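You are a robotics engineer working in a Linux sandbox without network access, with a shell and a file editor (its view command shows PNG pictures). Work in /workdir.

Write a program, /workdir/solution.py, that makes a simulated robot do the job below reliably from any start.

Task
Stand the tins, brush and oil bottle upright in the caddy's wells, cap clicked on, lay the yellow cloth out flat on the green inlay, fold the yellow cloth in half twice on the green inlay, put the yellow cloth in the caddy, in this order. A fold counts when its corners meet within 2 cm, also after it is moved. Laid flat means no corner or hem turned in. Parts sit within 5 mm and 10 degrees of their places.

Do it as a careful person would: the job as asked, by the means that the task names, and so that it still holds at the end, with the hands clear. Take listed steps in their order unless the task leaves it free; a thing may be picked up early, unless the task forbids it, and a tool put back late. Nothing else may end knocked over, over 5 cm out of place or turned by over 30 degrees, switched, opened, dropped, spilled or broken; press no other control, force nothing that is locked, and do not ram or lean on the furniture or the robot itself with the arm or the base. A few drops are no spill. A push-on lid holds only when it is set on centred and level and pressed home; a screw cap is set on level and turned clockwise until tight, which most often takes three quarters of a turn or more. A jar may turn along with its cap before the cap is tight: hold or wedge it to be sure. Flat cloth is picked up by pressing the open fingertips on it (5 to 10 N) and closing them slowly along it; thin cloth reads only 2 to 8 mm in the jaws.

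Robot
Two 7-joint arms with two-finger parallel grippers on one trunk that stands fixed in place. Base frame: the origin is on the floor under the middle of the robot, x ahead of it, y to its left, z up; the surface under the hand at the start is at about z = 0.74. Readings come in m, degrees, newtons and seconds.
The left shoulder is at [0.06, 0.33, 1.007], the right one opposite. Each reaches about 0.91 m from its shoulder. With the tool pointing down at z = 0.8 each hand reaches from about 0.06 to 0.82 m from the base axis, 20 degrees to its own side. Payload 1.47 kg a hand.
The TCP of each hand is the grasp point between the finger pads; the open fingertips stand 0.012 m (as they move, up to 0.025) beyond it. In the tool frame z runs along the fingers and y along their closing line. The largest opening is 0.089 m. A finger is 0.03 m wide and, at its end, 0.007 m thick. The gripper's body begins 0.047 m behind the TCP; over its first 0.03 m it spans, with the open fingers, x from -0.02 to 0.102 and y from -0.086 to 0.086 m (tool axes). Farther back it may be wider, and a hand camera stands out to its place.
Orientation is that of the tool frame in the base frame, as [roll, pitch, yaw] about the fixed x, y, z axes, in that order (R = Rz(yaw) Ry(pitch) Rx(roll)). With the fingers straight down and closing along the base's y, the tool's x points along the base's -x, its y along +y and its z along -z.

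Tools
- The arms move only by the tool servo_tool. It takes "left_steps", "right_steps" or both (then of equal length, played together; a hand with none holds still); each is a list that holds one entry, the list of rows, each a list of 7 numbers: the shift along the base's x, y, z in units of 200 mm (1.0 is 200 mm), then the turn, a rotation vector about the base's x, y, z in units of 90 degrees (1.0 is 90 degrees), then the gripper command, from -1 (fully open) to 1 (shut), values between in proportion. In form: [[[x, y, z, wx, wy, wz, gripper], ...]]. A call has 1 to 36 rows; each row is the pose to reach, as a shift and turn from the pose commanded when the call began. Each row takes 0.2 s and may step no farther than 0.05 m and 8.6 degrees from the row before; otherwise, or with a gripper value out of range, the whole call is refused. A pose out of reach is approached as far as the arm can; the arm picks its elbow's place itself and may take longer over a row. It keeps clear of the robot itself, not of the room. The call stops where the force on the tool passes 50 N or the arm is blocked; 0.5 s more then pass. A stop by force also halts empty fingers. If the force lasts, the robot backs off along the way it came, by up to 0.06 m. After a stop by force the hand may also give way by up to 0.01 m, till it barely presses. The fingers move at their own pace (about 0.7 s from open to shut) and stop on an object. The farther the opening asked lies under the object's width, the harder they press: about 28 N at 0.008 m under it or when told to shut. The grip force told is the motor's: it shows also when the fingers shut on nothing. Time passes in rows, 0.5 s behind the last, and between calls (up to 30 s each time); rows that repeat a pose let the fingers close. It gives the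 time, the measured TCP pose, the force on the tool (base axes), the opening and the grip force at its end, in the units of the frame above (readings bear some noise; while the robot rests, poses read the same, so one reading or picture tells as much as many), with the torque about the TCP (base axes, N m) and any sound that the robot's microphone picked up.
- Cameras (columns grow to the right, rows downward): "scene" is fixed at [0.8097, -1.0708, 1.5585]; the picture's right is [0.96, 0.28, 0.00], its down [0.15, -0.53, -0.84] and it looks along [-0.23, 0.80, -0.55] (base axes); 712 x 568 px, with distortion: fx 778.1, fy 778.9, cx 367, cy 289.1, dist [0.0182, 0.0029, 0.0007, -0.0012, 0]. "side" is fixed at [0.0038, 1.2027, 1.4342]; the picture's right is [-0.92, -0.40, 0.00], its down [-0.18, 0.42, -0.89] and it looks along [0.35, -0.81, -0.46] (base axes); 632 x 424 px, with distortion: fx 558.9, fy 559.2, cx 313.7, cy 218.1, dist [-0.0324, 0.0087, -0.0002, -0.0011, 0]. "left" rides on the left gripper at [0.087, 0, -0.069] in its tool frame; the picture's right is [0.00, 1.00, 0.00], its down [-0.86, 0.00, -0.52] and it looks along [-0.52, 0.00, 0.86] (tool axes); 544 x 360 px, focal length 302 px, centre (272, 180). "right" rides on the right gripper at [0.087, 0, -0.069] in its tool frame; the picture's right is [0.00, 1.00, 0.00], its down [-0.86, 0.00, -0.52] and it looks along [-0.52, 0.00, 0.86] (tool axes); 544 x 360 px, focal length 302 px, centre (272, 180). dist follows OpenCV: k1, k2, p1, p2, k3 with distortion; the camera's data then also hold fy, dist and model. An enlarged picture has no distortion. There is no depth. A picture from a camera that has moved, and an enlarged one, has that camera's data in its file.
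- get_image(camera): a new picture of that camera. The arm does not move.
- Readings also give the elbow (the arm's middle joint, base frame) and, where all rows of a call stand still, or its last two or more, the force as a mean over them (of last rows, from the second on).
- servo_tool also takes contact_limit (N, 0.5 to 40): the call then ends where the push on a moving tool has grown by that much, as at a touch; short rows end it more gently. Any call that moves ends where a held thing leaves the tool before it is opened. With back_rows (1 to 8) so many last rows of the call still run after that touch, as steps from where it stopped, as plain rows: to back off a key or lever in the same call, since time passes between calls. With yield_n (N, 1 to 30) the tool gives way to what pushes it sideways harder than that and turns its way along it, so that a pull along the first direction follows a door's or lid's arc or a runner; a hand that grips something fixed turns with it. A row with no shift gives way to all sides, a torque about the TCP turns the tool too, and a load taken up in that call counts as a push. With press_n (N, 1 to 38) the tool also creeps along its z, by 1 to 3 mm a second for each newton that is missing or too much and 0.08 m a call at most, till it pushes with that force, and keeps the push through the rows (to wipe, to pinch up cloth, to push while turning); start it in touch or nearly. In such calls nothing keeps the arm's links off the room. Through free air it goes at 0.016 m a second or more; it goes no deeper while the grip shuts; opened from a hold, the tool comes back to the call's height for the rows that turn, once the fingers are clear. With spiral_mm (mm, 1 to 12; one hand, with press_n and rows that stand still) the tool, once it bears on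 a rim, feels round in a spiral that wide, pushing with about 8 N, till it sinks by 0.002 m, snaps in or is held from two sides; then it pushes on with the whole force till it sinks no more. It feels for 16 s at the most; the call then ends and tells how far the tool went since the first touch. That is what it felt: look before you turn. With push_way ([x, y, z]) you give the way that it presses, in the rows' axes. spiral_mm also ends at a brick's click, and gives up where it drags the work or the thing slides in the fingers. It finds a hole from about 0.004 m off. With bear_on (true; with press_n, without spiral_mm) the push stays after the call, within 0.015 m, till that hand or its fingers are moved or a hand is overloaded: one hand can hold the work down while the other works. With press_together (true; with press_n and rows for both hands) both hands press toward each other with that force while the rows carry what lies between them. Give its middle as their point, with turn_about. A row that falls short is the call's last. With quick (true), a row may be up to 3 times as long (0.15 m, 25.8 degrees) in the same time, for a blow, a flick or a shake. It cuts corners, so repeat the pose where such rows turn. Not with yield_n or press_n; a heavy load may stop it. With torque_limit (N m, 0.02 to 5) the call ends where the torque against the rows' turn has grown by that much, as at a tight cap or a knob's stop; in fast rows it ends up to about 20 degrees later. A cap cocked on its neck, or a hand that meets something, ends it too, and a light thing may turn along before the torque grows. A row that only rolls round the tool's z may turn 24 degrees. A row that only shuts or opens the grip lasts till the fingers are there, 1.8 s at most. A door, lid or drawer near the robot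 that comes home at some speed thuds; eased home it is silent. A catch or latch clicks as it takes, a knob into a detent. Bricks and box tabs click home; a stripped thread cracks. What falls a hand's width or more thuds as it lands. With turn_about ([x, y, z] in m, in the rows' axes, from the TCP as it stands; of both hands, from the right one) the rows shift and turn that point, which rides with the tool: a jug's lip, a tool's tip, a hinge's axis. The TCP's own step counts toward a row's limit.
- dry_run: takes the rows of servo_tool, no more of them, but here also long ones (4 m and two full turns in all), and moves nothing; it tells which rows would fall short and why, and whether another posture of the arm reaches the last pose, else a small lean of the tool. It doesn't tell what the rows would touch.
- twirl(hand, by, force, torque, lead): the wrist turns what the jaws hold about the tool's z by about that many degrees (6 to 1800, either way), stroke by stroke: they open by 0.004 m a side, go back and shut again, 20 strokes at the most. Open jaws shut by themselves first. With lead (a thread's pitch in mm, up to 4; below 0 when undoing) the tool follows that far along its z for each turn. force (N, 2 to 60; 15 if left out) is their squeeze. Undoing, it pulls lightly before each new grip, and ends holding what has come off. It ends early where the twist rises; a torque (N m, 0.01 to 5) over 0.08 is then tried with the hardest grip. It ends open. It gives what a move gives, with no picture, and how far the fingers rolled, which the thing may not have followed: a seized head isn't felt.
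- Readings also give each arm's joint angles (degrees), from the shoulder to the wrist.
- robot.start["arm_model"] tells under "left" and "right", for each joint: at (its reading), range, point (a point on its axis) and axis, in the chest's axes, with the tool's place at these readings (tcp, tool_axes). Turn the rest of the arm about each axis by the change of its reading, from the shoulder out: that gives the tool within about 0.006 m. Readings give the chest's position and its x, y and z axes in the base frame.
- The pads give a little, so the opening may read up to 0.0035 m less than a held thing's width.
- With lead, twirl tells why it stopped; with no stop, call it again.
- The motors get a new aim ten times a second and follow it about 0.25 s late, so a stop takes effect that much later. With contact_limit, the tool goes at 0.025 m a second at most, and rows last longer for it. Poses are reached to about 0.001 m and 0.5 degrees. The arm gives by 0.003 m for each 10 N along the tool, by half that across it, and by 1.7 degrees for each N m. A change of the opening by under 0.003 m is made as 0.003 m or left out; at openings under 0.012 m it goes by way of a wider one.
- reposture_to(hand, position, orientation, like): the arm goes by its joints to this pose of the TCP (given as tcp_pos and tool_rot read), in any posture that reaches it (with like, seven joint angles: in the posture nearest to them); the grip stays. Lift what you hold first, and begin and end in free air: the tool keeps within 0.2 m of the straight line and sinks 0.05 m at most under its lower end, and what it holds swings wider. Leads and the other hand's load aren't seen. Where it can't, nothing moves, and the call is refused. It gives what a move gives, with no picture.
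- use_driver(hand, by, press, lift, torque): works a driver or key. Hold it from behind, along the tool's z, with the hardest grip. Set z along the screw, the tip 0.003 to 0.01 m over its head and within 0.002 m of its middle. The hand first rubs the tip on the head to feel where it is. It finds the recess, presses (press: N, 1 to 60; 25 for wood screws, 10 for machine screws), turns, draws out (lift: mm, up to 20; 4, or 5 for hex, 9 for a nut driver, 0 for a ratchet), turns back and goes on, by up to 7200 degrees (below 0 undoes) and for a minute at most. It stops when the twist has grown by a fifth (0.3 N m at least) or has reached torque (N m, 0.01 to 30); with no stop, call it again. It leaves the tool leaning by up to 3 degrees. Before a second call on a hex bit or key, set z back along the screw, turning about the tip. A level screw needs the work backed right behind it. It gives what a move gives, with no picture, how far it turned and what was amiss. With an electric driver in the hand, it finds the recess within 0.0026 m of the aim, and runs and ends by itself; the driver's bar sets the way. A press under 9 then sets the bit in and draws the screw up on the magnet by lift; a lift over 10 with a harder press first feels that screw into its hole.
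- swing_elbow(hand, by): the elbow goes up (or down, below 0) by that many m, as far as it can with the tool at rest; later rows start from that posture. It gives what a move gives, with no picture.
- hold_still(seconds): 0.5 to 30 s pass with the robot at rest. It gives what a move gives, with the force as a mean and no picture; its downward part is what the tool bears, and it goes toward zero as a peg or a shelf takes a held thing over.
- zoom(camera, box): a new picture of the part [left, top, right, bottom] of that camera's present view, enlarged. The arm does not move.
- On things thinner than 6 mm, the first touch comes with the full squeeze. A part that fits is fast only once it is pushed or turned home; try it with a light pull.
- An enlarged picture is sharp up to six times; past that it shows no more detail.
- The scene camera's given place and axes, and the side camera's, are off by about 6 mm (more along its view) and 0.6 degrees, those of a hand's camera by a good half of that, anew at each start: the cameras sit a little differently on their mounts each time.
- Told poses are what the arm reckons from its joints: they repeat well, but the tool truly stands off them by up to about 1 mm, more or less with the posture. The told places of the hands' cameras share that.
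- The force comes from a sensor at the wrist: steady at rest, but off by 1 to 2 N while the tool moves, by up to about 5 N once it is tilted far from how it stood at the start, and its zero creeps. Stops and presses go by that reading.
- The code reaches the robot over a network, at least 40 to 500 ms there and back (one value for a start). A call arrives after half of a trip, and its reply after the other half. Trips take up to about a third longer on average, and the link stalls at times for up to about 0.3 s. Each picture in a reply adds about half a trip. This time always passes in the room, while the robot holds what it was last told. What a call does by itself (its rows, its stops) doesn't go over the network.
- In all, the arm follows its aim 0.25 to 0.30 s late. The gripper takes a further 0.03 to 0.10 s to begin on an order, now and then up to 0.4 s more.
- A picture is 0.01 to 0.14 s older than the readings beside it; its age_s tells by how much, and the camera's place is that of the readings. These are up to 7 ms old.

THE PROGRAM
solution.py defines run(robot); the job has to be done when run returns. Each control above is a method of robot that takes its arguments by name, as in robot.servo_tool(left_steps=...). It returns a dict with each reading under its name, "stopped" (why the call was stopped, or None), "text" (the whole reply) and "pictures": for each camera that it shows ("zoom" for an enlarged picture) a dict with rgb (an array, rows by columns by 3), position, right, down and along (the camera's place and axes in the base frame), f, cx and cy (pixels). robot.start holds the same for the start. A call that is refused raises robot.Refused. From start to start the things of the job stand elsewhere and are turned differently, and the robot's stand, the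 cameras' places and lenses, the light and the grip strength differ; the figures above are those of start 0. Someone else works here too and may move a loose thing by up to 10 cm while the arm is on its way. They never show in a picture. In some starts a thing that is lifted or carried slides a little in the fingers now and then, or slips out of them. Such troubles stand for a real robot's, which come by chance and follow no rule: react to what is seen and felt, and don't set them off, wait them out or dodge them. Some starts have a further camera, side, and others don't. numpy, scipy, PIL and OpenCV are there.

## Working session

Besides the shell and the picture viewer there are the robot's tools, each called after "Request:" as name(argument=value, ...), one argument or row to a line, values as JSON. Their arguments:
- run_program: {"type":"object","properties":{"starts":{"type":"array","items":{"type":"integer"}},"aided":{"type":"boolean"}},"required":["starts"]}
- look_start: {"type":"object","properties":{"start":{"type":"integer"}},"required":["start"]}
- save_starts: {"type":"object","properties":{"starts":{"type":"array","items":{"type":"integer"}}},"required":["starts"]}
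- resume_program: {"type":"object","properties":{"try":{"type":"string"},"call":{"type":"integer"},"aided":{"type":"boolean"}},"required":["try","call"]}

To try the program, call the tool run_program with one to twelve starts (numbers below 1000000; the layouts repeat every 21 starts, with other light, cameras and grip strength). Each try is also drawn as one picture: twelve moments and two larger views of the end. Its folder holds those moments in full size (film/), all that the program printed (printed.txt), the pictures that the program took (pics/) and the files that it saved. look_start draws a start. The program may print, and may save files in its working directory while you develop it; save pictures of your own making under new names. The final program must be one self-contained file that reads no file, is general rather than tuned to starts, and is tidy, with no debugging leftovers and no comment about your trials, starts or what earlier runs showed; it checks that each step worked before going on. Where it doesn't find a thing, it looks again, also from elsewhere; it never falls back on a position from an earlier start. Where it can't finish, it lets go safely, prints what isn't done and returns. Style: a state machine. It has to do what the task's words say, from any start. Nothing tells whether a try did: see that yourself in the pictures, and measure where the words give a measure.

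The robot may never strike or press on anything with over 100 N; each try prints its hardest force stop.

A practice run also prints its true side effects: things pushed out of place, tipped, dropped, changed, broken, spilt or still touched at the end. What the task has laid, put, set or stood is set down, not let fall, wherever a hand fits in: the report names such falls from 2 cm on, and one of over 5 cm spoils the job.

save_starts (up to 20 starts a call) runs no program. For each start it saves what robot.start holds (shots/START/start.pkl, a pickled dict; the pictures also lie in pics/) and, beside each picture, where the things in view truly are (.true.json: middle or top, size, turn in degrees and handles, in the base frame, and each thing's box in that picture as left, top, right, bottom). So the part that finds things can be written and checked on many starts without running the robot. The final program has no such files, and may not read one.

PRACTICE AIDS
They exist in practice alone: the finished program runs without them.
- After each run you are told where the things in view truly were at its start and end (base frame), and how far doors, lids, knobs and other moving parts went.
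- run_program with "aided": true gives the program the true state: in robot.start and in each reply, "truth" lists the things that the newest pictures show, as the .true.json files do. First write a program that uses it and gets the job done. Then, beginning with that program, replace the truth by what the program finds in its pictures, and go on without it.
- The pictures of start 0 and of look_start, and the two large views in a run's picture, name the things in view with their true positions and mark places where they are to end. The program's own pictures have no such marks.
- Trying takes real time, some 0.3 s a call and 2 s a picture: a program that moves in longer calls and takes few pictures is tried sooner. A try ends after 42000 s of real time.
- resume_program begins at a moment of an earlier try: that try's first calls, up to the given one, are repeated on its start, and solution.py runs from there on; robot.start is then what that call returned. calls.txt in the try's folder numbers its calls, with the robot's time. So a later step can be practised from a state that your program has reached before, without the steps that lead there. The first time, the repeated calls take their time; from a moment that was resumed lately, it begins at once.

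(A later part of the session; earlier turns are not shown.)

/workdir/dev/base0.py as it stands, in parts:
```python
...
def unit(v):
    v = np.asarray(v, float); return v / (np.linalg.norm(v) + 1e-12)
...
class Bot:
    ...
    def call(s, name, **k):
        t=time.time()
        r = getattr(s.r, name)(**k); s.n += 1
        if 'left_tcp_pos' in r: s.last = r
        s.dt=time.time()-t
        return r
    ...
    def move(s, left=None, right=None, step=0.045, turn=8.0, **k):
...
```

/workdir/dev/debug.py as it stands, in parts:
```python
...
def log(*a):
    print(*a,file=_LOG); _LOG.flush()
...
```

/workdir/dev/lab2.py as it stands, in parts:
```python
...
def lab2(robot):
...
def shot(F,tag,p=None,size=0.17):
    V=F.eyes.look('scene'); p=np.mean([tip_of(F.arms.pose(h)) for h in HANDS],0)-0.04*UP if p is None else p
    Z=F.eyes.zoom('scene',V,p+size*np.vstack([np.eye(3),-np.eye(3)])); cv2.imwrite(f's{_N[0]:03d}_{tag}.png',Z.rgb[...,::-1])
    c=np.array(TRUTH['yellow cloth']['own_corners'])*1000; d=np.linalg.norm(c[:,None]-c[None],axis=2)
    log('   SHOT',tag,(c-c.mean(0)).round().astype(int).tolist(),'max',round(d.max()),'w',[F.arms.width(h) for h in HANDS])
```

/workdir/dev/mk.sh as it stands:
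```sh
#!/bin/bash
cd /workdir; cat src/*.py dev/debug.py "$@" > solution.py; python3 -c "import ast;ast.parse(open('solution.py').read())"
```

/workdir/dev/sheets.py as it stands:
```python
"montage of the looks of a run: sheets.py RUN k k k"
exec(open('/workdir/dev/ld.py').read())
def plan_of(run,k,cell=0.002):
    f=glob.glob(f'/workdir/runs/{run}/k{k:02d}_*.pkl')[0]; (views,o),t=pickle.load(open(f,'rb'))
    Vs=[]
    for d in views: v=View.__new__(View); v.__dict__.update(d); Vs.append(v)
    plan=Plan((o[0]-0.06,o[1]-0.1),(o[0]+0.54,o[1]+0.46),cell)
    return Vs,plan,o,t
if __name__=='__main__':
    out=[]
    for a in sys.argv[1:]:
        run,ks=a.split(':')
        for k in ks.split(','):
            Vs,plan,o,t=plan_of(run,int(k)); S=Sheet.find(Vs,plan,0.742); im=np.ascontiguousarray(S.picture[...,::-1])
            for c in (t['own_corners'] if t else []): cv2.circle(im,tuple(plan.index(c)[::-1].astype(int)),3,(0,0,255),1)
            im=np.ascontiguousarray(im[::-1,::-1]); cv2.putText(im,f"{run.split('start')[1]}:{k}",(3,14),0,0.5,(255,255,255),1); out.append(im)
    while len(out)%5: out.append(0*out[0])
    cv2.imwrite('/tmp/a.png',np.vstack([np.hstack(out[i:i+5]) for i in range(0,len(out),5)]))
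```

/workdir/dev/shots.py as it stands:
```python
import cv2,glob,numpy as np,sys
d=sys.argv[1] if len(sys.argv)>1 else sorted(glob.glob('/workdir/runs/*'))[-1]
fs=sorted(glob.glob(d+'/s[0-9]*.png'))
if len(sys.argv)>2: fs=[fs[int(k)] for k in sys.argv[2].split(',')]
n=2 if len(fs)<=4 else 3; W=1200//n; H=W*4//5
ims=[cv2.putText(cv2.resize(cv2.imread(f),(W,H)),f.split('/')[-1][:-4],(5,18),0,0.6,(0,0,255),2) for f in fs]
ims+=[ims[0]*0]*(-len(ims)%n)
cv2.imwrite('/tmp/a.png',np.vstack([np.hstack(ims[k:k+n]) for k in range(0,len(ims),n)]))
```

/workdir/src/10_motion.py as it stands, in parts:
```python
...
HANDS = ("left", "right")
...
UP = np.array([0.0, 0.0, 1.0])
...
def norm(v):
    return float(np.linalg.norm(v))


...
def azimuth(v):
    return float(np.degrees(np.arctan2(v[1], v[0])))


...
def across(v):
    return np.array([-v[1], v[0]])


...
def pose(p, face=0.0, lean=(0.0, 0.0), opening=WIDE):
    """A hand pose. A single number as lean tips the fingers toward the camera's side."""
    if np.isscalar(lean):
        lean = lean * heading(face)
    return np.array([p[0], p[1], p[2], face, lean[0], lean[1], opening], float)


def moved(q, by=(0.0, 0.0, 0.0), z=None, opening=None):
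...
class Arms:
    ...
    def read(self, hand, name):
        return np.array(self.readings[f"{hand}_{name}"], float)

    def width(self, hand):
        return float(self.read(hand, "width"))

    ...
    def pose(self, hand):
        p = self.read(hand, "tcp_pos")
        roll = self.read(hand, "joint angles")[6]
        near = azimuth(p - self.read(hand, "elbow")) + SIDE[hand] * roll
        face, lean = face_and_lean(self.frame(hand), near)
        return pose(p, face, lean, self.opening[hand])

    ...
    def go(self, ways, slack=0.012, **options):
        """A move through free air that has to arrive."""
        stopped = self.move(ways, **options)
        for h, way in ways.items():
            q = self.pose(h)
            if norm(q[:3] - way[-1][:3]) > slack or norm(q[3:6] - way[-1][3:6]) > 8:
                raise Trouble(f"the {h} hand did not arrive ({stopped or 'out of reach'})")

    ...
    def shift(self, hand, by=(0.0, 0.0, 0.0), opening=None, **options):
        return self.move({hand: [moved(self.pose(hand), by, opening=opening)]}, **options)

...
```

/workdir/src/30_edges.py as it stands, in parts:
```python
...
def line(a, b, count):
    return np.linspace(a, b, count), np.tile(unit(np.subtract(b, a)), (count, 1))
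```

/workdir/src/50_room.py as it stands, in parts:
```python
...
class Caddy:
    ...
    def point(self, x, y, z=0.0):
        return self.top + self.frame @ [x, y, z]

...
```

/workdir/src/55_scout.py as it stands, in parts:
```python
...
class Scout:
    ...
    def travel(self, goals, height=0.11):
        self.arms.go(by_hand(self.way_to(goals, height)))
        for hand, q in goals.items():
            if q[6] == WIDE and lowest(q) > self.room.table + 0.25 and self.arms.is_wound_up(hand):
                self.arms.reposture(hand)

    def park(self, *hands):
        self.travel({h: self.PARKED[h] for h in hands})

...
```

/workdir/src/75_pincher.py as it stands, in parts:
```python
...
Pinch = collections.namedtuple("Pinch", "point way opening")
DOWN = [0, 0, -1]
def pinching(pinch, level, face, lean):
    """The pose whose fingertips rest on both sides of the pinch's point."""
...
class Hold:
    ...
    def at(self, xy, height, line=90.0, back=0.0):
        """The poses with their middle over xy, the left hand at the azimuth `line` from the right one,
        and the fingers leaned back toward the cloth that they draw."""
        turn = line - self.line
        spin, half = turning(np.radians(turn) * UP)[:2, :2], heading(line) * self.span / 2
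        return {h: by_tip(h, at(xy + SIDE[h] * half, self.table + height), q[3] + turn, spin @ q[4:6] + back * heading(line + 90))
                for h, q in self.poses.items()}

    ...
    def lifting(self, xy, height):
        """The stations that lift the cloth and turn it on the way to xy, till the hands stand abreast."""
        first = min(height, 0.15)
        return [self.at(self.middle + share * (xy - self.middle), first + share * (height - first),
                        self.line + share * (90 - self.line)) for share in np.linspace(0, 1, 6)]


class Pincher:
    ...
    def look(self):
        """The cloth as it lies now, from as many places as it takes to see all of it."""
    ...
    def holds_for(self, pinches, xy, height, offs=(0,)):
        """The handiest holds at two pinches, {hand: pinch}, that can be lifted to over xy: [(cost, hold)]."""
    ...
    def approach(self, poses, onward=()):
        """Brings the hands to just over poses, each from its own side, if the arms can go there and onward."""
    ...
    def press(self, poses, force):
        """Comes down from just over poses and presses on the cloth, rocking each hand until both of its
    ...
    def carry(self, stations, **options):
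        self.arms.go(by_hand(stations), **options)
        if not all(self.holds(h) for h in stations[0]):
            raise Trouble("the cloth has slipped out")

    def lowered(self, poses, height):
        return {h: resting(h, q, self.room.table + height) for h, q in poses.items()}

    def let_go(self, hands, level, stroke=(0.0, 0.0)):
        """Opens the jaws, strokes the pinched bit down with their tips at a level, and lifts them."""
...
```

```bash
cd /workdir; cat dev/lh.py; python3 dev/lh.py '061*' 2 2>&1 | cut -c1-220 | head -70; grep -vE "^#" runs/038_start12/log.txt | cut -c1-200 | head -40
```

```text
"""folds and stows of whole runs"""
exec(open('/workdir/dev/lg.py').read().split('for pat in')[0])
want=sys.argv[2] if len(sys.argv)>2 else '12s'
for d in sorted(glob.glob('/workdir/runs/'+sys.argv[1]),key=lambda d:int(d.split('start')[-1])):
    on=None; last=''; nf=0
    for l in open(d+'/log.txt').read().split('\n'):
        t=l.split()
        if not t: continue
        if t[0]=='=====' and t[1] in('fold_cloth','stow_cloth'):
            on='s' if t[1]=='stow_cloth' else ('1' if 'flat' in last else '2')
            if on not in want: on=None
            else: print('s'+d.split('start')[-1],'#'+t[-1],on,last)
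        if t[0]=='SHEET' and ' c ' in l:
            c=np.array(eval(re.search(r' c (.*) pairs',l).group(1)))
            last=' '.join([t[1],''.join(t[4:10]),state(c)])
            if on: print('   ->',last); on=None
        if on and t[0] in('pinched','hung','straight','laid'):
            c=np.array(eval(l.split(t[0])[1].split('tips')[0])); m=np.array(eval(l.split('tips')[1]))[:,:2].astype(float)
            if t[0]=='pinched':
                u=m[0]-m[1]; u/=np.linalg.norm(u); n=np.array([u[1],-u[0]]); e=c[:,:2]-m[1]
                print('    pinched',w,'n',S(e@n),'u',S(e@u))
            else: print('   ',t[0],state(c).split(' ',1)[1])
        if t[0]=='PINCH': w=l.split('[[')[0].split(' ',5)[-1].replace(' ','').replace('0.00','')
s4 #506 2 k14 L[204,205]W[296,294] [25,57,6][25,352,0] pairs [3,2,-6] [4,4,0]
    pinched [36,36] n [112,-112,-116,113] u [-21,-20,-17,-17]
    laid [[10,-6,-1],[-2,-2,0],[-10,8,1],[2,0,0]] MAX 24
   -> k15 L[156,148]W[208,207] [25,150,1] [[8,-6,-1],[0,-2,1],[-11,8,1],[2,0,0]] MAX 24
s6 #440 2 k10 L[209,209]W[300,300] [30,49,13][27,339,4] pairs [2,3,-10] [3,10,-3]
    pinched [52,44] n [113,-106,-116,111] u [-25,-22,-20,-22]
    laid [[13,-6,-2],[10,-6,6],[-29,15,-1],[6,-4,-2]] MAX 47
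   -> k11 L[178,147]W[209,211] [28,145,2] [[14,-6,-2],[10,-5,5],[-30,16,-1],[6,-4,-2]] MAX 48
s7 #438 2 k11 L[208,207]W[299,299] [32,49,0][28,344,1] pairs [-2,4,2] [2,-2,13]
    pinched [4,36] n [120,-123,-108,114] u [-22,-18,-22,-26]
    laid [[-7,2,-4],[-9,5,0],[7,-2,11],[9,-5,-8]] MAX 22
   -> k12 L[162,149]W[211,210] [26,142,9] [[-7,2,-3],[-9,5,1],[8,-1,11],[8,-5,-8]] MAX 22
s13 #403 2 k9 L[210,208]W[300,300] [30,51,3][28,347,0] pairs [0,18,15] [-1,3,4]
    pinched [36,44] n [121,-113,-112,101] u [-18,-18,-23,-17]
    laid [[-6,5,0],[0,2,-2],[-2,-3,4],[10,-3,-3]] MAX 18
   -> k10 L[150,151]W[212,212] [26,144,3] [[-6,5,0],[0,2,-1],[-2,-3,5],[10,-3,-3]] MAX 18
s14 #1104 2 k39 L[209,208]W[301,298] [28,51,8][28,342,3] pairs [7,4,-6] [3,7,1]
    pinched [4,4] n [108,-112,-126,106] u [-30,-25,-19,-22]
    laid [[9,-6,-4],[-1,-2,-1],[-19,7,4],[10,1,0]] MAX 32
   -> k40 L[164,152]W[212,211] [33,139,6] [[9,-6,-4],[-1,-3,-1],[-19,7,4],[10,1,0]] MAX 32
s18 #1135 2 k35 L[209,205]W[301,301] [29,48,0][37,337,10] pairs [-1,7,1] [-7,8,4]
    pinched [4,4] n [115,-103,-109,108] u [-25,-16,-24,-27]
    laid [[-5,2,-7],[-1,6,5],[-3,-5,7],[8,-4,-6]] MAX 17
   -> k36 L[152,146]W[208,211] [36,142,8] [[-4,2,-7],[0,7,5],[-2,-5,8],[8,-4,-6]] MAX 17
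s20 #413 2 k8 L[210,211]W[304,304] [29,43,0][29,336,3] pairs [-1,6,10] [-2,6,0]
    pinched [7,44] n [126,-92,-98,111] u [-23,-25,-28,-25]
    laid [[-16,-3,0],[9,5,2],[4,4,2],[4,-5,-4]] MAX 26
   -> k9 L[165,162]W[215,212] [41,126,4] [[-16,-3,0],[9,5,2],[4,4,2],[4,-5,-4]] MAX 26
s20 #820 2 k26 L[210,213]W[304,303] [32,44,0][36,331,9] pairs [3,-1,15] [-12,6,1]
    pinched [89,48] n [109,-105,-112,110] u [-28,-6,-18,-25]
    laid [[-1,-9,-1],[2,15,4],[-6,7,6],[6,-12,-10]] MAX 31
   -> k27 L[152,158]W[229,212] [38,138,10] [[-2,-9,-1],[2,15,4],[-6,7,8],[6,-12,-10]] MAX 31
s21 #540 2 k13 L[212,209]W[305,303] [29,43,0][33,338,0] pairs [-3,4,1] [-5,3,7]
    pinched [37,0.0103] n [129,-101,-104,124] u [-12,-19,-25,-15]
    laid pairs [62,-118,3] [50,-125,-1]
   -> k14 L[214,178]W[219,217] [-46,271,-3][-16,264,1] pairs [62,-118,3] [47,-125,0]
s22 #432 2 k11 L[208,207]W[299,301] [27,52,11][27,339,0] pairs [5,5,-2] [2,10,0]
    pinched [37,48] n [112,-94,-110,110] u [-22,-28,-26,-16]
    laid [[1,3,-2],[9,-5,4],[-7,-5,0],[-4,8,-2]] MAX 20
   -> k12 L[156,151]W[217,207] [33,136,2] [[2,2,-2],[9,-6,4],[-6,-6,-1],[-4,8,-2]] MAX 20
s26 #573 2 k14 L[212,210]W[302,306] [28,47,2][29,344,0] pairs [-4,0,2] [-3,-2,1]
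    pinched [4,94] n [120,-109,-100,117] u [-22,-9,-18,-28]
    laid [[-34,38,-3],[-9,28,4],[27,-30,0],[15,-35,-2]] MAX 91
   -> k15 L[211,160]W[216,217] [6,178,2] [[-34,38,-3],[-8,28,5],[28,-30,0],[15,-36,-2]] MAX 91
s26 #783 2 k24 L[212,212]W[306,300] [24,333,0][40,35,0] pairs [0,-2,2] [-11,1,11]
    pinched [47,47] n [-99,120,115,-98] u [-24,-10,-22,-24]
    laid [[8,-10,-3],[-14,14,3],[-6,0,-3],[12,-4,2]] MAX 33
   -> k25 L[162,149]W[217,214] [29,148,3] [[8,-10,-3],[-14,14,4],[-7,0,-3],[12,-4,2]] MAX 33
s26 #1103 2 k38 L[211,214]W[306,304] [25,46,7][24,340,4] pairs [8,5,-3] [5,5,-4]
    pinched [43,97] n [119,-105,-110,116] u [-29,-15,-9,-20]
    laid [[19,-48,-2],[27,-34,0],[-20,46,6],[-26,36,-2]] MAX 103
   -> k39 L[168,170]W[208,219] [4,187,2] [[19,-49,-2],[27,-32,0],[-20,46,6],[-25,35,-2]] MAX 103
JOB {'s': 12, 'trials': [(0.1545, 0.07, 10), (0.0515, 0.046, 10), (0.103, 0.055, 7)]}
   kept 0 look
   SHEET k0 area 0.520 L [209, 211] W [300, 301] short  over [-23, -46, -72] | open 0.51 c [[30, 44, 0], [26, 341, 4], [24, 347, 7], [30, 55, 13]] pairs [17, 7, 297, 292, 303, 286]
REL 0.1545 0.07 [0. 0.]
   press right 10.5 -0.59 [-0.2 -0. ]
   press right 10.1 -0.24 [-0.5  0.1]
   press right 10.3 -0.12 [-0.5  0.1]
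REL 0.0515 0.046 [-1.  1.]
   press right 7.8 -0.43 [ 0.4 -0. ]
   press right 10.4 0.19 [ 0.2 -0. ]
   press right 8.1 0.08 [-0.1  0. ]
REL 0.103 0.055 [ 4. -4.]
   press right 8.1 -0.25 [-0.   0.1]
   press right 6.5 -0.02 [-0.   0.1]
```

```bash
cd /workdir; cat > dev/m15.py <<'E'
def cs(F):
    F.arms.call('get_image',camera='scene'); return np.array(TRUTH['yellow cloth']['own_corners'])*1000
def slip(F,v,w=0.07,f=10,rows=2,side=0,dx=0.018,lean=6,stops=(0.06,0.05,0.035,0.02),back=True,h='right',dy=0):
    A=F.arms; c0=cs(F); mid=c0.mean(0)[:2]/1000
    q=pinching(Pinch(mid+(dx,dy),90,w),F.room.table,0,lean)
    F.scout.travel({h:moved(q,0.03*UP)},height=0.03 if norm(A.pose(h)[:2]-q[:2])<0.05 else 0.11)
    reading=F.press({h:q},f); q=A.pose(h); log('TRY',dict(w=w,f=f,rows=rows,side=side,dx=dx,lean=lean))
    def to(o,n):
        a=A.pose(h); b=moved(q,(0,side*(w-o)/2,0),z=a[2],opening=o)
        A.move({h:[a+(b-a)*k/n for k in range(1,n+1)]+[b]},press_n=reading,push_way=DOWN)
        d=cs(F)-c0; log('   RES',o,A.width(h),'dy right(low,top) left(low,top)',d[[0,3,1,2],1].round().astype(int).tolist(),'dx',d[[0,3,1,2],0].round().astype(int).tolist(),'z',A.pose(h)[2].round(4))
    for o in stops: to(o,rows)
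    shot(F,'shut',at(mid+(0.02,0),0.75),0.1)
    if back:
        to(w,10); A.shift(h,0.03*UP)
def run(robot):
    v,J,A,F=lab2(robot)
    for t in v['tests']: slip(F,v,**t)
E
cat > dev/jobs.txt <<'E'
dict(run='061_start7',call=435,tests=[dict(),dict(rows=8),dict(f=5),dict(side=1),dict(f=16)])
E
: > dev/variant.txt; dev/mk.sh dev/lab2.py dev/m15.py; cat > dev/res.sh <<'E'
#!/bin/bash
cd /workdir; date; for d in $(ls -d runs/* | tail -${1:-1}); do echo $d; grep -E "JOB|TRY|RES|SHOT|PINCH|SHEET|SLACK|REFUSED|TROUBLE" $d/log.txt | sed -e 's/ short .*| open/ open/' | cut -c1-220; done; python3 dev/shots.py 2>/dev/null
E
chmod +x dev/res.sh
```

```text
(no output)
```

Request:
resume_program(
  try="061_start7",
  call=435,
  aided=true,
)

```text
start 7: the program crashed; ended at 804 s after 2 calls; force stops 0; side effects: none; picture: runs/065_start7/film.png
truly, at the start (base frame, m): polish tin middle [0.439, -0.23, 0.762], turned -92.0 degrees; wax tin middle [0.479, -0.295, 0.762], turned -85.0 degrees; oil bottle middle [0.433, -0.451, 0.782], turned 28.0 degrees; dusting brush middle [0.497, -0.063, 0.748], turned -4.0 degrees; black bottle cap middle [0.446, -0.369, 0.749], turned 129.0 degrees; yellow cloth middle [0.687, -0.032, 0.758], its own corners [[0.623, 0.007, 0.741], [0.565, -0.059, 0.748], [0.799, -0.102, 0.741], [0.744, 0.098, 0.741]], 28% lying open; green inlay top [0.688, 0.177, 0.74], turned -90.0 degrees; caddy top [0.648, -0.288, 0.745], turned -90.0 degrees; blue t-shirt middle [0.595, 0.332, 0.762], its own corners (two of the hem, then the upper outer ends) [[0.544, 0.309, 0.743], [0.599, 0.338, 0.742], [0.627, 0.27, 0.741], [0.551, 0.447, 0.741]], the middle of its top edge [0.64, 0.367, 0.742], 22% lying open; caddy middle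 [0.648, -0.32, 0.753], turned -90.0 degrees
truly, at the end (base frame, m): polish tin middle [0.559, -0.42, 0.767], turned -92.0 degrees; wax tin middle [0.628, -0.419, 0.767], turned -86.0 degrees; oil bottle middle [0.691, -0.419, 0.787], turned 28.0 degrees; dusting brush middle [0.746, -0.418, 0.789], turned -75.0 degrees; black bottle cap middle [0.691, -0.419, 0.822], turned -119.0 degrees; yellow cloth middle [0.537, 0.03, 0.742], its own corners [[0.442, -0.12, 0.741], [0.436, 0.174, 0.742], [0.439, 0.175, 0.754], [0.438, -0.112, 0.746]], 50% lying open; green inlay top [0.688, 0.177, 0.74], turned -90.0 degrees; caddy top [0.648, -0.288, 0.745], turned -90.0 degrees; caddy middle [0.648, -0.321, 0.753], turned -90.0 degrees; blue t-shirt middle [0.595, 0.332, 0.762], its own corners (two of the hem, then the upper outer ends) [[0.544, 0.309, 0.743], [0.599, 0.338, 0.742], [0.627, 0.27, 0.741], [0.551, 0.447, 0.741]], the middle of its top edge [0.64, 0.367, 0.742], 22% lying open
Traceback (most recent call last):
  File "solution.py", line 2413, in run
    for t in v['tests']: slip(F,v,**t)
                         ~~~~^^^^^^^^^
  File "solution.py", line 2401, in slip
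    F.scout.travel({h:moved(q,0.03*UP)},height=0.03 if norm(A.pose(h)[:2]-q[:2])<0.05 else 0.11)
    ~~~~~~~~~~~~~~^^^^^^^^^^^^^^^^^^^^^^^^^^^^^^^^^^^^^^^^^^^^^^^^^^^^^^^^^^^^^^^^^^^^^^^^^^^^^^
  File "solution.py", line 965, in travel
    self.arms.go(by_hand(self.way_to(goals, height)))
    ~~~~~~~~~~~~^^^^^^^^^^^^^^^^^^^^^^^^^^^^^^^^^^^^^
  File "solution.py", line 304, in go
    raise Trouble(f"the {h} hand did not arrive ({stopped or 'out of reach'})")
<run_path>.Trouble: the right hand did not arrive (out of reach)
```

```bash
/workdir/dev/res.sh
```

```text
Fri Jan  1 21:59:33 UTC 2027
runs/065_start7
JOB {'run': '061_start7', 'call': 435, 'tests': [{}, {'rows': 8}, {'f': 5}, {'side': 1}, {'f': 16}]}
```

```bash
cd /workdir; sed -i "s/^    for t in v\['tests'\]/    F.scout.park('left')\n    for t in v['tests']/" dev/m15.py; : > dev/variant.txt; dev/mk.sh dev/lab2.py dev/m15.py
```

```text
(no output)
```

Request:
resume_program(
  try="061_start7",
  call=435,
  aided=true,
)

```text
start 7: the program ran to its end; ended at 951 s after 104 calls; force stops 0; side effects: polishing cloth is still touched; picture: runs/066_start7/film.png
truly, at the start (base frame, m): polish tin middle [0.439, -0.23, 0.762], turned -92.0 degrees; wax tin middle [0.479, -0.295, 0.762], turned -85.0 degrees; oil bottle middle [0.433, -0.451, 0.782], turned 28.0 degrees; dusting brush middle [0.497, -0.063, 0.748], turned -4.0 degrees; black bottle cap middle [0.446, -0.369, 0.749], turned 129.0 degrees; yellow cloth middle [0.687, -0.032, 0.758], its own corners [[0.623, 0.007, 0.741], [0.565, -0.059, 0.748], [0.799, -0.102, 0.741], [0.744, 0.098, 0.741]], 28% lying open; green inlay top [0.688, 0.177, 0.74], turned -90.0 degrees; caddy top [0.648, -0.288, 0.745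], turned -90.0 degrees; blue t-shirt middle [0.595, 0.332, 0.762], its own corners (two of the hem, then the upper outer ends) [[0.544, 0.309, 0.743], [0.599, 0.338, 0.742], [0.627, 0.27, 0.741], [0.551, 0.447, 0.741]], the middle of its top edge [0.64, 0.367, 0.742], 22% lying open; caddy middle [0.648, -0.32, 0.753], turned -90.0 degrees
truly, at the end (base frame, m): polish tin middle [0.559, -0.42, 0.767], turned -92.0 degrees; wax tin middle [0.628, -0.419, 0.767], turned -86.0 degrees; oil bottle middle [0.691, -0.419, 0.787], turned 28.0 degrees; dusting brush middle [0.746, -0.418, 0.789], turned -75.0 degrees; black bottle cap middle [0.691, -0.419, 0.822], turned -119.0 degrees; yellow cloth middle [0.512, 0.038, 0.745], its own corners [[0.406, -0.074, 0.741], [0.401, 0.141, 0.742], [0.402, 0.142, 0.754], [0.403, -0.064, 0.746]], 45% lying open; green inlay top [0.688, 0.177, 0.74], turned -90.0 degrees; caddy top [0.648, -0.288, 0.745], turned -90.0 degrees; blue t-shirt middle [0.595, 0.332, 0.762], its own corners (two of the hem, then the upper outer ends) [[0.544, 0.309, 0.743], [0.599, 0.338, 0.742], [0.627, 0.27, 0.741], [0.551, 0.447, 0.741]], the middle of its top edge [0.64, 0.367, 0.742], 22% lying open; caddy middle [0.648, -0.321, 0.753], turned -90.0 degrees
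```

```bash
/workdir/dev/res.sh
```

```text
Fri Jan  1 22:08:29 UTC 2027
runs/066_start7
JOB {'run': '061_start7', 'call': 435, 'tests': [{}, {'rows': 8}, {'f': 5}, {'side': 1}, {'f': 16}]}
TRY {'w': 0.07, 'f': 10, 'rows': 2, 'side': 0, 'dx': 0.018, 'lean': 6}
   RES 0.06 0.0588 dy right(low,top) left(low,top) [9, 8, -4, -4] dx [-3, -3, -1, -1] z 0.7648
   RES 0.05 0.0491 dy right(low,top) left(low,top) [14, 13, -7, -7] dx [-6, -5, -3, -2] z 0.7665
   RES 0.035 0.0331 dy right(low,top) left(low,top) [22, 21, -18, -18] dx [-10, -9, -8, -7] z 0.7682
   RES 0.02 0.0189 dy right(low,top) left(low,top) [29, 29, -27, -27] dx [-14, -13, -13, -12] z 0.7687
   SHOT shut [[2, -121, -5], [-3, 117, -4], [1, 118, 9], [-1, -113, 1]] max 239 w [0.0888, 0.0189]
   RES 0.07 0.068 dy right(low,top) left(low,top) [4, 3, 0, 0] dx [-3, -3, -1, 0] z 0.7624
TRY {'w': 0.07, 'f': 10, 'rows': 8, 'side': 0, 'dx': 0.018, 'lean': 6}
   RES 0.06 0.0608 dy right(low,top) left(low,top) [6, 8, -1, -3] dx [-4, -6, 0, -2] z 0.7645
   RES 0.05 0.0491 dy right(low,top) left(low,top) [11, 14, -8, -10] dx [-7, -8, -4, -5] z 0.7665
   RES 0.035 0.0341 dy right(low,top) left(low,top) [20, 22, -16, -19] dx [-11, -11, -7, -9] z 0.7682
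   RES 0.02 0.0189 dy right(low,top) left(low,top) [29, 32, -28, -30] dx [-16, -16, -13, -15] z 0.7687
   SHOT shut [[2, -118, -5], [-1, 114, -4], [1, 114, 9], [-2, -108, -1]] max 232 w [0.0888, 0.0189]
   RES 0.07 0.0712 dy right(low,top) left(low,top) [2, 4, -1, -3] dx [-3, -4, -2, -5] z 0.7618
TRY {'w': 0.07, 'f': 5, 'rows': 2, 'side': 0, 'dx': 0.018, 'lean': 6}
   RES 0.06 0.0595 dy right(low,top) left(low,top) [5, 5, -3, -3] dx [-2, -2, -2, -1] z 0.765
   RES 0.05 0.0497 dy right(low,top) left(low,top) [10, 10, -8, -8] dx [-4, -4, -4, -4] z 0.7667
   RES 0.035 0.0345 dy right(low,top) left(low,top) [18, 19, -17, -17] dx [-8, -8, -8, -8] z 0.7685
   RES 0.02 0.0192 dy right(low,top) left(low,top) [25, 26, -28, -26] dx [-12, -11, -13, -12] z 0.7691
   SHOT shut [[3, -120, -4], [-3, 114, -4], [0, 116, 10], [-1, -110, 0]] max 236 w [0.0888, 0.0192]
   RES 0.07 0.0699 dy right(low,top) left(low,top) [0, 0, 0, 2] dx [0, 0, -2, -1] z 0.7628
TRY {'w': 0.07, 'f': 10, 'rows': 2, 'side': 1, 'dx': 0.018, 'lean': 6}
   RES 0.06 0.0605 dy right(low,top) left(low,top) [11, 11, 0, -1] dx [-4, -4, 1, 0] z 0.7645
   RES 0.05 0.0497 dy right(low,top) left(low,top) [23, 24, 1, 0] dx [-9, -8, 2, 1] z 0.7666
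   RES 0.035 0.0341 dy right(low,top) left(low,top) [40, 42, 1, 0] dx [-17, -15, 1, 1] z 0.7682
   RES 0.02 0.0196 dy right(low,top) left(low,top) [57, 60, 1, 0] dx [-26, -23, 0, 0] z 0.7686
   SHOT shut [[-10, -119, -5], [9, 112, -4], [12, 113, 9], [-12, -107, 0]] max 233 w [0.0888, 0.0196]
   RES 0.07 0.0712 dy right(low,top) left(low,top) [5, 6, 5, 3] dx [-3, -3, 0, -1] z 0.7616
TRY {'w': 0.07, 'f': 16, 'rows': 2, 'side': 0, 'dx': 0.018, 'lean': 6}
   RES 0.06 0.0624 dy right(low,top) left(low,top) [23, 24, -19, -19] dx [-10, -9, -8, -8] z 0.7593
   RES 0.05 0.0556 dy right(low,top) left(low,top) [40, 43, -34, -33] dx [-19, -17, -16, -14] z 0.7541
   RES 0.035 0.0445 dy right(low,top) left(low,top) [48, 50, -35, -34] dx [-24, -22, -17, -13] z 0.7592
   RES 0.02 0.0227 dy right(low,top) left(low,top) [49, 50, -36, -35] dx [-25, -22, -17, -15] z 0.7662
   SHOT shut [[-2, -104, -5], [0, 99, -4], [4, 100, 11], [-4, -94, -2]] max 205 w [0.0888, 0.0227]
   RES 0.07 0.0768 dy right(low,top) left(low,top) [49, 50, -44, -42] dx [-29, -26, -26, -23] z 0.7278
```

```bash
cd /workdir; cat > dev/m16.py <<'E'
def cs(F):
    F.arms.call('get_image',camera='scene'); return np.array(TRUTH['yellow cloth']['own_corners'])*1000
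def true_sheet(F):
    c=cs(F)/1000; t=TRUTH['yellow cloth']; near=c.mean(0)[:2]; line=unit(across(c[0,:2]+c[3,:2]-c[1,:2]-c[2,:2])); line*=np.sign(line[0])
    return near,line
def fold2(F,v):
    A=F.arms; near,y=F.inlay.near,F.inlay.right+0.23; table=F.room.table
    if v.get('look'):
        S=F.look(); a,b=S.point(1,0.5),S.point(0,0.5); line=unit(a-b); mid=b
    else:
        F.scout.park('left'); mid,line=true_sheet(F); mid=mid-0.002*line+v.get('dy',-0.002)*across(line)
    off=v.get('aim',0.003)*across(line); way=azimuth(across(line))
    pinches={'left':Pinch(mid+off+(0.208-v.get('afar',0.04))*line,way,v.get('wf',v.get('w',0.07))),'right':Pinch(mid+off+v.get('anear',0.018)*line,way,v.get('w',0.07))}
    xy=np.array([near-0.01,y])
    for _,hold in F.holds_for(pinches,xy,0.16):
        if F.approach(hold.poses,hold.lifting(xy,0.16)): break
    c0=cs(F); poses=hold.poses; log('TRY',[q[3:6].round().tolist() for q in poses.values()])
    def res(tag):
        d=cs(F)-c0; log('   RES',tag,[A.width(h) for h in HANDS],[float(A.read(h,'finger_force')) for h in HANDS],'dy R(low,top) L(low,top)',d[[0,3,1,2],1].round().astype(int).tolist(),'dx',d[[0,3,1,2],0].round().astype(int).tolist())
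    reading=F.press(poses,v.get('f',5))
    def to(o,n,**k):
        A.move({h:[moved(A.pose(h),opening=A.opening[h]+(o-A.opening[h])*k/n) for k in (*range(1,n+1),n)] for h in HANDS},**k)
    P=dict(press_n=reading,push_way=DOWN)
    to(0.02,v.get('rows',7),**P); res('20')
    for o,up in v.get('shut',((0.0,0),)):
        if up: A.move({h:[moved(A.pose(h),up*UP)] for h in HANDS}); to(o,2)
        else: to(o,2,**P)
        res(o)
    for _ in range(v.get('regrips',3)):
        slack=[h for h in HANDS if A.read(h,'finger_force')<16]
        if slack: A.move({h:[moved(A.pose(h),opening=o) for o in (0.007,0,0)] for h in slack}); res('regrip')
    A.go({h:[moved(A.pose(h),z*UP) for z in (0.01,0.025)] for h in HANDS}); res('lift'); shot(F,'lift',at(mid+(0.02,0),0.76),0.08)
    F.carry([hold.at(hold.middle,0.16,hold.line)]+hold.lifting(xy,0.16)[1:],step=0.025); shot(F,'hung')
    back=v.get('back',15)
    for height in (0.16,0.05): F.carry([hold.at((near-0.09,y),height,back=back)]*2,step=0.025)
    way=[hold.at((near+x,y),height,back=back) for x,height in ((0.01,0.036),(0.094,0.025),(0.145,0.02))]
    F.carry(way+[F.lowered(way[-1],0.008)],step=0.02)
    F.let_go(HANDS,table+0.01); F.scout.park(*HANDS); shot(F,'free',cs(F).mean(0)/1000+(0.04,0.04,0),0.09)
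def run(robot):
    v,J,A,F=lab2(robot); fold2(F,v)
E
cat > dev/jobs.txt <<'E'
dict(run='061_start7',call=435,f=5,shut=((0.012,0),(0,0)))
dict(run='061_start7',call=435,f=4,w=0.05,shut=((0.012,0),(0,0)))
E
: > dev/variant.txt; dev/mk.sh dev/lab2.py dev/m16.py
```

```text
(no output)
```

Request:
resume_program(
  try="061_start7",
  call=435,
  aided=true,
)

```text
start 7: the program ran to its end; ended at 862 s after 38 calls; force stops 0; side effects: none; picture: runs/067_start7/film.png
truly, at the start (base frame, m): polish tin middle [0.439, -0.23, 0.762], turned -92.0 degrees; wax tin middle [0.479, -0.295, 0.762], turned -85.0 degrees; oil bottle middle [0.433, -0.451, 0.782], turned 28.0 degrees; dusting brush middle [0.497, -0.063, 0.748], turned -4.0 degrees; black bottle cap middle [0.446, -0.369, 0.749], turned 129.0 degrees; yellow cloth middle [0.687, -0.032, 0.758], its own corners [[0.623, 0.007, 0.741], [0.565, -0.059, 0.748], [0.799, -0.102, 0.741], [0.744, 0.098, 0.741]], 28% lying open; green inlay top [0.688, 0.177, 0.74], turned -90.0 degrees; caddy top [0.648, -0.288, 0.745], turned -90.0 degrees; blue t-shirt middle [0.595, 0.332, 0.762], its own corners (two of the hem, then the upper outer ends) [[0.544, 0.309, 0.743], [0.599, 0.338, 0.742], [0.627, 0.27, 0.741], [0.551, 0.447, 0.741]], the middle of its top edge [0.64, 0.367, 0.742], 22% lying open; caddy middle [0.648, -0.32, 0.753], turned -90.0 degrees
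truly, at the end (base frame, m): polish tin middle [0.559, -0.42, 0.767], turned -92.0 degrees; wax tin middle [0.628, -0.419, 0.767], turned -86.0 degrees; oil bottle middle [0.691, -0.419, 0.787], turned 28.0 degrees; dusting brush middle [0.746, -0.418, 0.789], turned -75.0 degrees; black bottle cap middle [0.691, -0.419, 0.822], turned -119.0 degrees; yellow cloth middle [0.507, 0.059, 0.744], its own corners [[0.433, -0.036, 0.747], [0.437, -0.041, 0.746], [0.442, -0.04, 0.759], [0.448, -0.04, 0.741]], 27% lying open; green inlay top [0.688, 0.177, 0.74], turned -90.0 degrees; caddy top [0.648, -0.288, 0.745], turned -90.0 degrees; blue t-shirt middle [0.595, 0.332, 0.762], its own corners (two of the hem, then the upper outer ends) [[0.544, 0.309, 0.743], [0.599, 0.338, 0.742], [0.627, 0.27, 0.741], [0.551, 0.447, 0.741]], the middle of its top edge [0.64, 0.367, 0.742], 22% lying open; caddy middle [0.648, -0.321, 0.753], turned -90.0 degrees
```

Request:
resume_program(
  try="061_start7",
  call=435,
  aided=true,
)

```text
start 7: the program ran to its end; ended at 878 s after 42 calls; force stops 0; side effects: none; picture: runs/068_start7/film.png
truly, at the start (base frame, m): polish tin middle [0.439, -0.23, 0.762], turned -92.0 degrees; wax tin middle [0.479, -0.295, 0.762], turned -85.0 degrees; oil bottle middle [0.433, -0.451, 0.782], turned 28.0 degrees; dusting brush middle [0.497, -0.063, 0.748], turned -4.0 degrees; black bottle cap middle [0.446, -0.369, 0.749], turned 129.0 degrees; yellow cloth middle [0.687, -0.032, 0.758], its own corners [[0.623, 0.007, 0.741], [0.565, -0.059, 0.748], [0.799, -0.102, 0.741], [0.744, 0.098, 0.741]], 28% lying open; green inlay top [0.688, 0.177, 0.74], turned -90.0 degrees; caddy top [0.648, -0.288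, 0.745], turned -90.0 degrees; blue t-shirt middle [0.595, 0.332, 0.762], its own corners (two of the hem, then the upper outer ends) [[0.544, 0.309, 0.743], [0.599, 0.338, 0.742], [0.627, 0.27, 0.741], [0.551, 0.447, 0.741]], the middle of its top edge [0.64, 0.367, 0.742], 22% lying open; caddy middle [0.648, -0.32, 0.753], turned -90.0 degrees
truly, at the end (base frame, m): polish tin middle [0.559, -0.42, 0.767], turned -92.0 degrees; wax tin middle [0.628, -0.419, 0.767], turned -86.0 degrees; oil bottle middle [0.691, -0.419, 0.787], turned 28.0 degrees; dusting brush middle [0.746, -0.418, 0.789], turned -75.0 degrees; black bottle cap middle [0.691, -0.419, 0.822], turned -119.0 degrees; yellow cloth middle [0.495, 0.058, 0.744], its own corners [[0.424, -0.037, 0.747], [0.425, -0.041, 0.748], [0.429, -0.041, 0.76], [0.435, -0.04, 0.741]], 26% lying open; green inlay top [0.688, 0.177, 0.74], turned -90.0 degrees; caddy top [0.648, -0.288, 0.745], turned -90.0 degrees; blue t-shirt middle [0.595, 0.332, 0.762], its own corners (two of the hem, then the upper outer ends) [[0.544, 0.309, 0.743], [0.599, 0.338, 0.742], [0.627, 0.27, 0.741], [0.551, 0.447, 0.741]], the middle of its top edge [0.64, 0.367, 0.742], 22% lying open; caddy middle [0.648, -0.321, 0.753], turned -90.0 degrees
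```

```bash
/workdir/dev/res.sh 2
```

```text
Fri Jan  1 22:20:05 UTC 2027
runs/067_start7
JOB {'run': '061_start7', 'call': 435, 'f': 5, 'shut': ((0.012, 0), (0, 0))}
TRY [[0.0, -18.0, -0.0], [0.0, 12.0, 0.0]]
   RES 20 [0.0192, 0.0189] [0.9, 0.4] dy R(low,top) L(low,top) [28, 28, -24, -24] dx [-2, -2, 1, 1]
   RES 0.012 [0.012, 0.0112] [1.7, 0.7] dy R(low,top) L(low,top) [31, 31, -27, -27] dx [-2, -1, 2, 2]
   RES 0 [0.0056, 0.006] [4.0, 3.0] dy R(low,top) L(low,top) [32, 32, -28, -28] dx [-1, -1, 3, 1]
   RES regrip [0.0036, 0.004] [26.2, 27.4] dy R(low,top) L(low,top) [32, 32, -28, -29] dx [-1, 0, 2, 2]
   RES lift [0.0036, 0.004] [26.1, 27.8] dy R(low,top) L(low,top) [37, 36, -34, -35] dx [-1, -1, 1, 1]
   SHOT lift [[2, -113, -5], [-2, 110, -4], [1, 110, 8], [-2, -106, 0]] max 223 w [0.0036, 0.004]
   SHOT hung [[4, 0, -8], [4, 1, -4], [-20, 1, 4], [12, -3, 8]] max 32 w [0.0036, 0.004]
   SHOT free [[-7, 3, -1], [-3, -2, -2], [2, -1, 11], [8, -1, -7]] max 19 w [0.0888, 0.0888]
runs/068_start7
JOB {'run': '061_start7', 'call': 435, 'f': 4, 'w': 0.05, 'shut': ((0.012, 0), (0, 0))}
TRY [[0.0, -18.0, -0.0], [0.0, 12.0, 0.0]]
   RES 20 [0.0196, 0.0196] [0.2, 0.3] dy R(low,top) L(low,top) [16, 16, -14, -13] dx [-1, -1, 2, 2]
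   RES 0.012 [0.0116, 0.012] [2.1, 2.4] dy R(low,top) L(low,top) [19, 19, -14, -14] dx [-1, -1, 2, 3]
   RES 0 [0.0032, 0.0081] [28.2, 6.3] dy R(low,top) L(low,top) [19, 19, -14, -14] dx [-1, -1, 3, 4]
   RES regrip [0.0032, 0.0081] [28.1, 5.5] dy R(low,top) L(low,top) [19, 19, -14, -14] dx [-1, -1, 3, 4]
   RES regrip [0.0032, 0.0081] [28.2, 6.4] dy R(low,top) L(low,top) [19, 19, -14, -14] dx [-1, -1, 3, 4]
   RES regrip [0.0032, 0.0081] [28.0, 5.7] dy R(low,top) L(low,top) [19, 19, -14, -14] dx [-1, -1, 3, 4]
   RES lift [0.0032, 0.004] [28.2, 28.0] dy R(low,top) L(low,top) [32, 32, -18, -19] dx [-6, -5, 2, 2]
   SHOT lift [[-1, -124, -5], [1, 120, -4], [4, 120, 8], [-4, -116, 0]] max 244 w [0.0032, 0.004]
   SHOT hung [[5, -1, -4], [3, -2, -5], [-21, 5, 4], [13, -1, 5]] max 35 w [0.0032, 0.004]
   SHOT free [[-4, 3, -2], [-3, -1, -1], [1, -1, 11], [7, 0, -8]] max 20 w [0.0888, 0.0888]
```

```bash
cd /workdir; cp /tmp/a.png /tmp/b.png; cat dev/crn.py | head -30; grep -E "SHEET|=====|PINCH|choose|TAUT|SETTLE|DRAPE|  laid" runs/061_start7/log.txt | sed -n '/find_inlay/,$p' | grep -v look_at | sed -e 's/ short .*| open/ open/' | cut -c1-200 | head -60; python3 dev/crn.py 061_start7:8,9,10
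```

```text
"corner crops: crn.py RUN:k,k"
exec(open('/workdir/dev/sheets.py').read().split("if __name__")[0])
rows=[]
for a in sys.argv[1:]:
    run,ks=a.split(':')
    for k in ks.split(','):
        Vs,plan,o,t=plan_of(run,int(k)); row=[]
        C=sorted(t['own_corners'],key=lambda c:(225+45-azimuth(np.array(c)-np.mean(t['own_corners'],0)))%360)
        for c in C:
            P=Plan(np.array(c[:2])-0.035,np.array(c[:2])+0.035,0.0004)
            V=next((v for v in Vs if v.shows(np.array([c]),4)[0]),Vs[0]); im=np.ascontiguousarray(P.lay(V,0.742)[0][...,::-1])
            cv2.circle(im,tuple(P.index(V.on_level(V.project(np.array(c)),0.742))[::-1].astype(int)),3,(0,0,255),1)
            im=np.ascontiguousarray(im[::-1,::-1]); cv2.putText(im,f"{run.split('start')[1]}:{k} z{(c[2]-0.741)*1000:.0f}",(3,14),0,0.45,(255,255,255),1); row.append(im[:174,:174])
        rows.append(np.hstack(row))
if len(rows)%2: rows.append(0*rows[0])
cv2.imwrite('/tmp/a.png',np.vstack([np.hstack(rows[i:i+2]) for i in range(0,len(rows),2)]))
===== find_inlay None 164
   SHEET k0 area 0.267 L [238, 231] W [124, 191] open 0.28 c [[214, 186, 0], [156, 120, 7], [390, 77, 0], [335, 277, 0]] pairs [151, 238, 88, 207, 207, 238]
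===== spread_cloth None 176
   choose 5.12 5.9 39 [([0.745, 0.096], 1.0), ([0.57, -0.06], 0.54)]
   PINCH 7 [0.0023, 0.0032] [[49.005, 11.808, 13.586, 0.046], [-74.975, -1.555, 5.795, 0.046]]
   TAUT 0.4076 [ 0.7 -2.   0. ] [ 0.1  2.6 -0.8]
   DRAPE 0.23 0.445
    laid [[138, 36, 0], [299, 42, 42], [64, 266, 0], [288, 383, 1]] tips [[290, 376, 5], [292, 47, 8]]
   SHEET k1 area 0.512 L [263, 263] W [406, 406] open 0.51 c [[167, 32, 0], [396, 16, 0], [89, 258, 0], [326, 399, 15]] pairs [400, 391, 230, 276, 239, 390]
===== spread_cloth None 208
   choose 8.09 8.13 31 [([0.742, 0.219], 0.59), ([0.499, 0.078], 1.0)]
   PINCH 7 [0.0032, 0.0023] [[-35.003, 0.0, -0.0, 0.046], [32.902, 0.0, 0.0, 0.046]]
   TAUT 0.2438 [-0.1 -3.  -0.7] [ 0.1  3.3 -0.4]
   DRAPE 0.23 0.445
    laid [[65, 270, 0], [23, 122, 0], [399, 54, 5], [390, 303, 25]] tips [[400, 303, 11], [399, 64, 8]]
   SHEET k2 area 0.809 L [416, 409] W [222, 256] open 0.8 c [[83, 280, 0], [37, 133, 0], [438, 51, 14], [494, 294, 7]] pairs [411, 410, 154, 249, 423, 485]
===== spread_cloth None 244
   choose 7.77 8.5 169 [([0.448, -0.048], 1.0), ([0.856, -0.131], 1.0)]
   PINCH 7 [0.0023, 0.0023] [[-13.955, 0.0, -0.0, 0.046], [-10.643, 29.484, -5.541, 0.046]]
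   TAUT 0.4012 [ 0.  -2.2  0.2] [1.5 0.7 1.4]
   DRAPE 0.23 0.445
    laid [[92, 430, 0], [350, 391, 7], [348, 55, 23], [98, 19, 15]] tips [[350, 375, 6], [349, 46, 5]]
   SHEET k3 area 0.876 L [257, 295] W [414, 360] open 0.86 c [[91, 426, 0], [376, 390, 14], [387, 50, 20], [112, 15, 15]] pairs [412, 340, 288, 277, 479, 459]
===== spread_cloth None 277
   choose 7.76 9.96 -7 [([0.79, 0.21], 1.0), ([0.5, 0.244], 1.0)]
   PINCH 7 [0.0023, 0.002] [[-1.787, 5.997, -0.187, 0.046], [54.437, 24.427, 34.166, 0.046]]
   TAUT 0.2686 [ 0.  -3.7 -0.7] [-2.3  5.5 -0.9]
   DRAPE 0.4 0.445
    laid [[406, 62, 2], [400, 326, 8], [31, 264, 10], [74, -12, 0]] tips [[400, 328, 7], [400, 65, 9]]
   SHEET k4 area 0.883 L [361, 388] W [281, 293] open 0.87 c [[419, 52, 1], [419, 321, 7], [58, 250, 10], [112, -8, 0]] pairs [313, 368, 269, 264, 412, 450]
===== spread_cloth None 305
   choose 6.7 9.8 104 [([0.465, 0.071], 1.0), ([0.527, -0.193], 0.44)]
   PINCH 7 [0.002, 0.0029] [[-80.384, 0.0, -0.0, 0.046], [-79.164, -1.128, 5.893, 0.046]]
   TAUT 0.2362 [ 0.1 -2.7 -0.2] [ 0.5  2.9 -1.1]
   DRAPE 0.4 0.445
    laid [[50, -6, 0], [19, 276, 2], [395, 307, 29], [396, 45, 19]] tips [[401, 297, 7], [401, 67, 11]]
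   SHEET k5 area 0.991 L [415, 409] W [293, 294] open 0.99 c [[51, -5, 0], [21, 277, 2], [430, 316, 0], [446, 38, 23]] pairs [398, 411, 284, 279, 497, 488]
===== settle_cloth None 335
   SETTLE [0.004 0.014]
   SHEET k6 area 0.995 L [415, 410] W [294, 296] open 0.99 c [[58, -3, 0], [24, 279, 2], [434, 327, 0], [459, 41, 14]] pairs [404, 413, 284, 287, 500, 496]
===== spread_cloth None 349
   choose 7.9 9.57 96 [([0.437, 0.098], 0.93), ([0.466, -0.18], 0.73)]
   PINCH 7 [0.0023, 0.0085] [[-82.481, 0.0, -0.0, 0.046], [96.812, -0.0, 0.0, 0.046]]
   TAUT 0.2635 [ 0.  -2.2 -0.2] [ 0.2  2.  -0.3]
   DRAPE 0.4 0.445
    laid [[398, 53, 4], [399, 341, 6], [18, 350, 7], [16, 60, 0]] tips [[400, 324, 7], [400, 65, 8]]
   SHEET k7 area 1.001 L [416, 413] W [294, 294] open 0.98 c [[423, 52, 15], [421, 341, 14], [18, 350, 7], [16, 60, 0]] pairs [407, 403, 289, 290, 503, 493]
===== settle_cloth None 378
   SETTLE [0.004 0.   ]
   SHEET k8 area 1.001 L [415, 413] W [295, 294] open 0.99 c [[428, 52, 14], [425, 340, 13], [20, 348, 7], [21, 58, 0]] pairs [407, 405, 288, 290, 504, 493]
===== square_cloth None 390
   SHEET k9 area 1.009 L [417, 412] W [296, 296] open 0.99 c [[429, 52, 14], [427, 343, 14], [23, 349, 7], [18, 57, 0]] pairs [411, 404, 291, 292, 503, 499]
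===== square_cloth None 402
   SHEET k10 area 1.012 L [418, 413] W [296, 296] open 0.99 c [[430, 51, 14], [430, 343, 14], [26, 350, 7], [18, 58, 1]] pairs [412, 404, 292, 292, 503, 501]
===== fold_cloth None 414
   PINCH 7 [0.0023, 0.0023] [[-91.504, -0.0, -0.0, 0.044], [88.496, 0.0, 0.0, 0.044]]
   SHEET k11 area 0.511 L [208, 207] W [299, 299] open 0.5 c [[32, 49, 0], [28, 344, 1], [30, 342, 14], [30, 53, 2]] pairs [5, 13, 295, 289, 293, 291]
===== fold_cloth None 438
   PINCH 10 [0.004, 0.0036] [[0.948, -17.998, -0.298, 0.07], [0.948, 11.998, 0.199, 0.07]]
    laid [[19, 144, 4], [17, 147, 8], [33, 140, 19], [35, 137, 0]] tips [[145, 297, 15], [145, 163, 14]]
```

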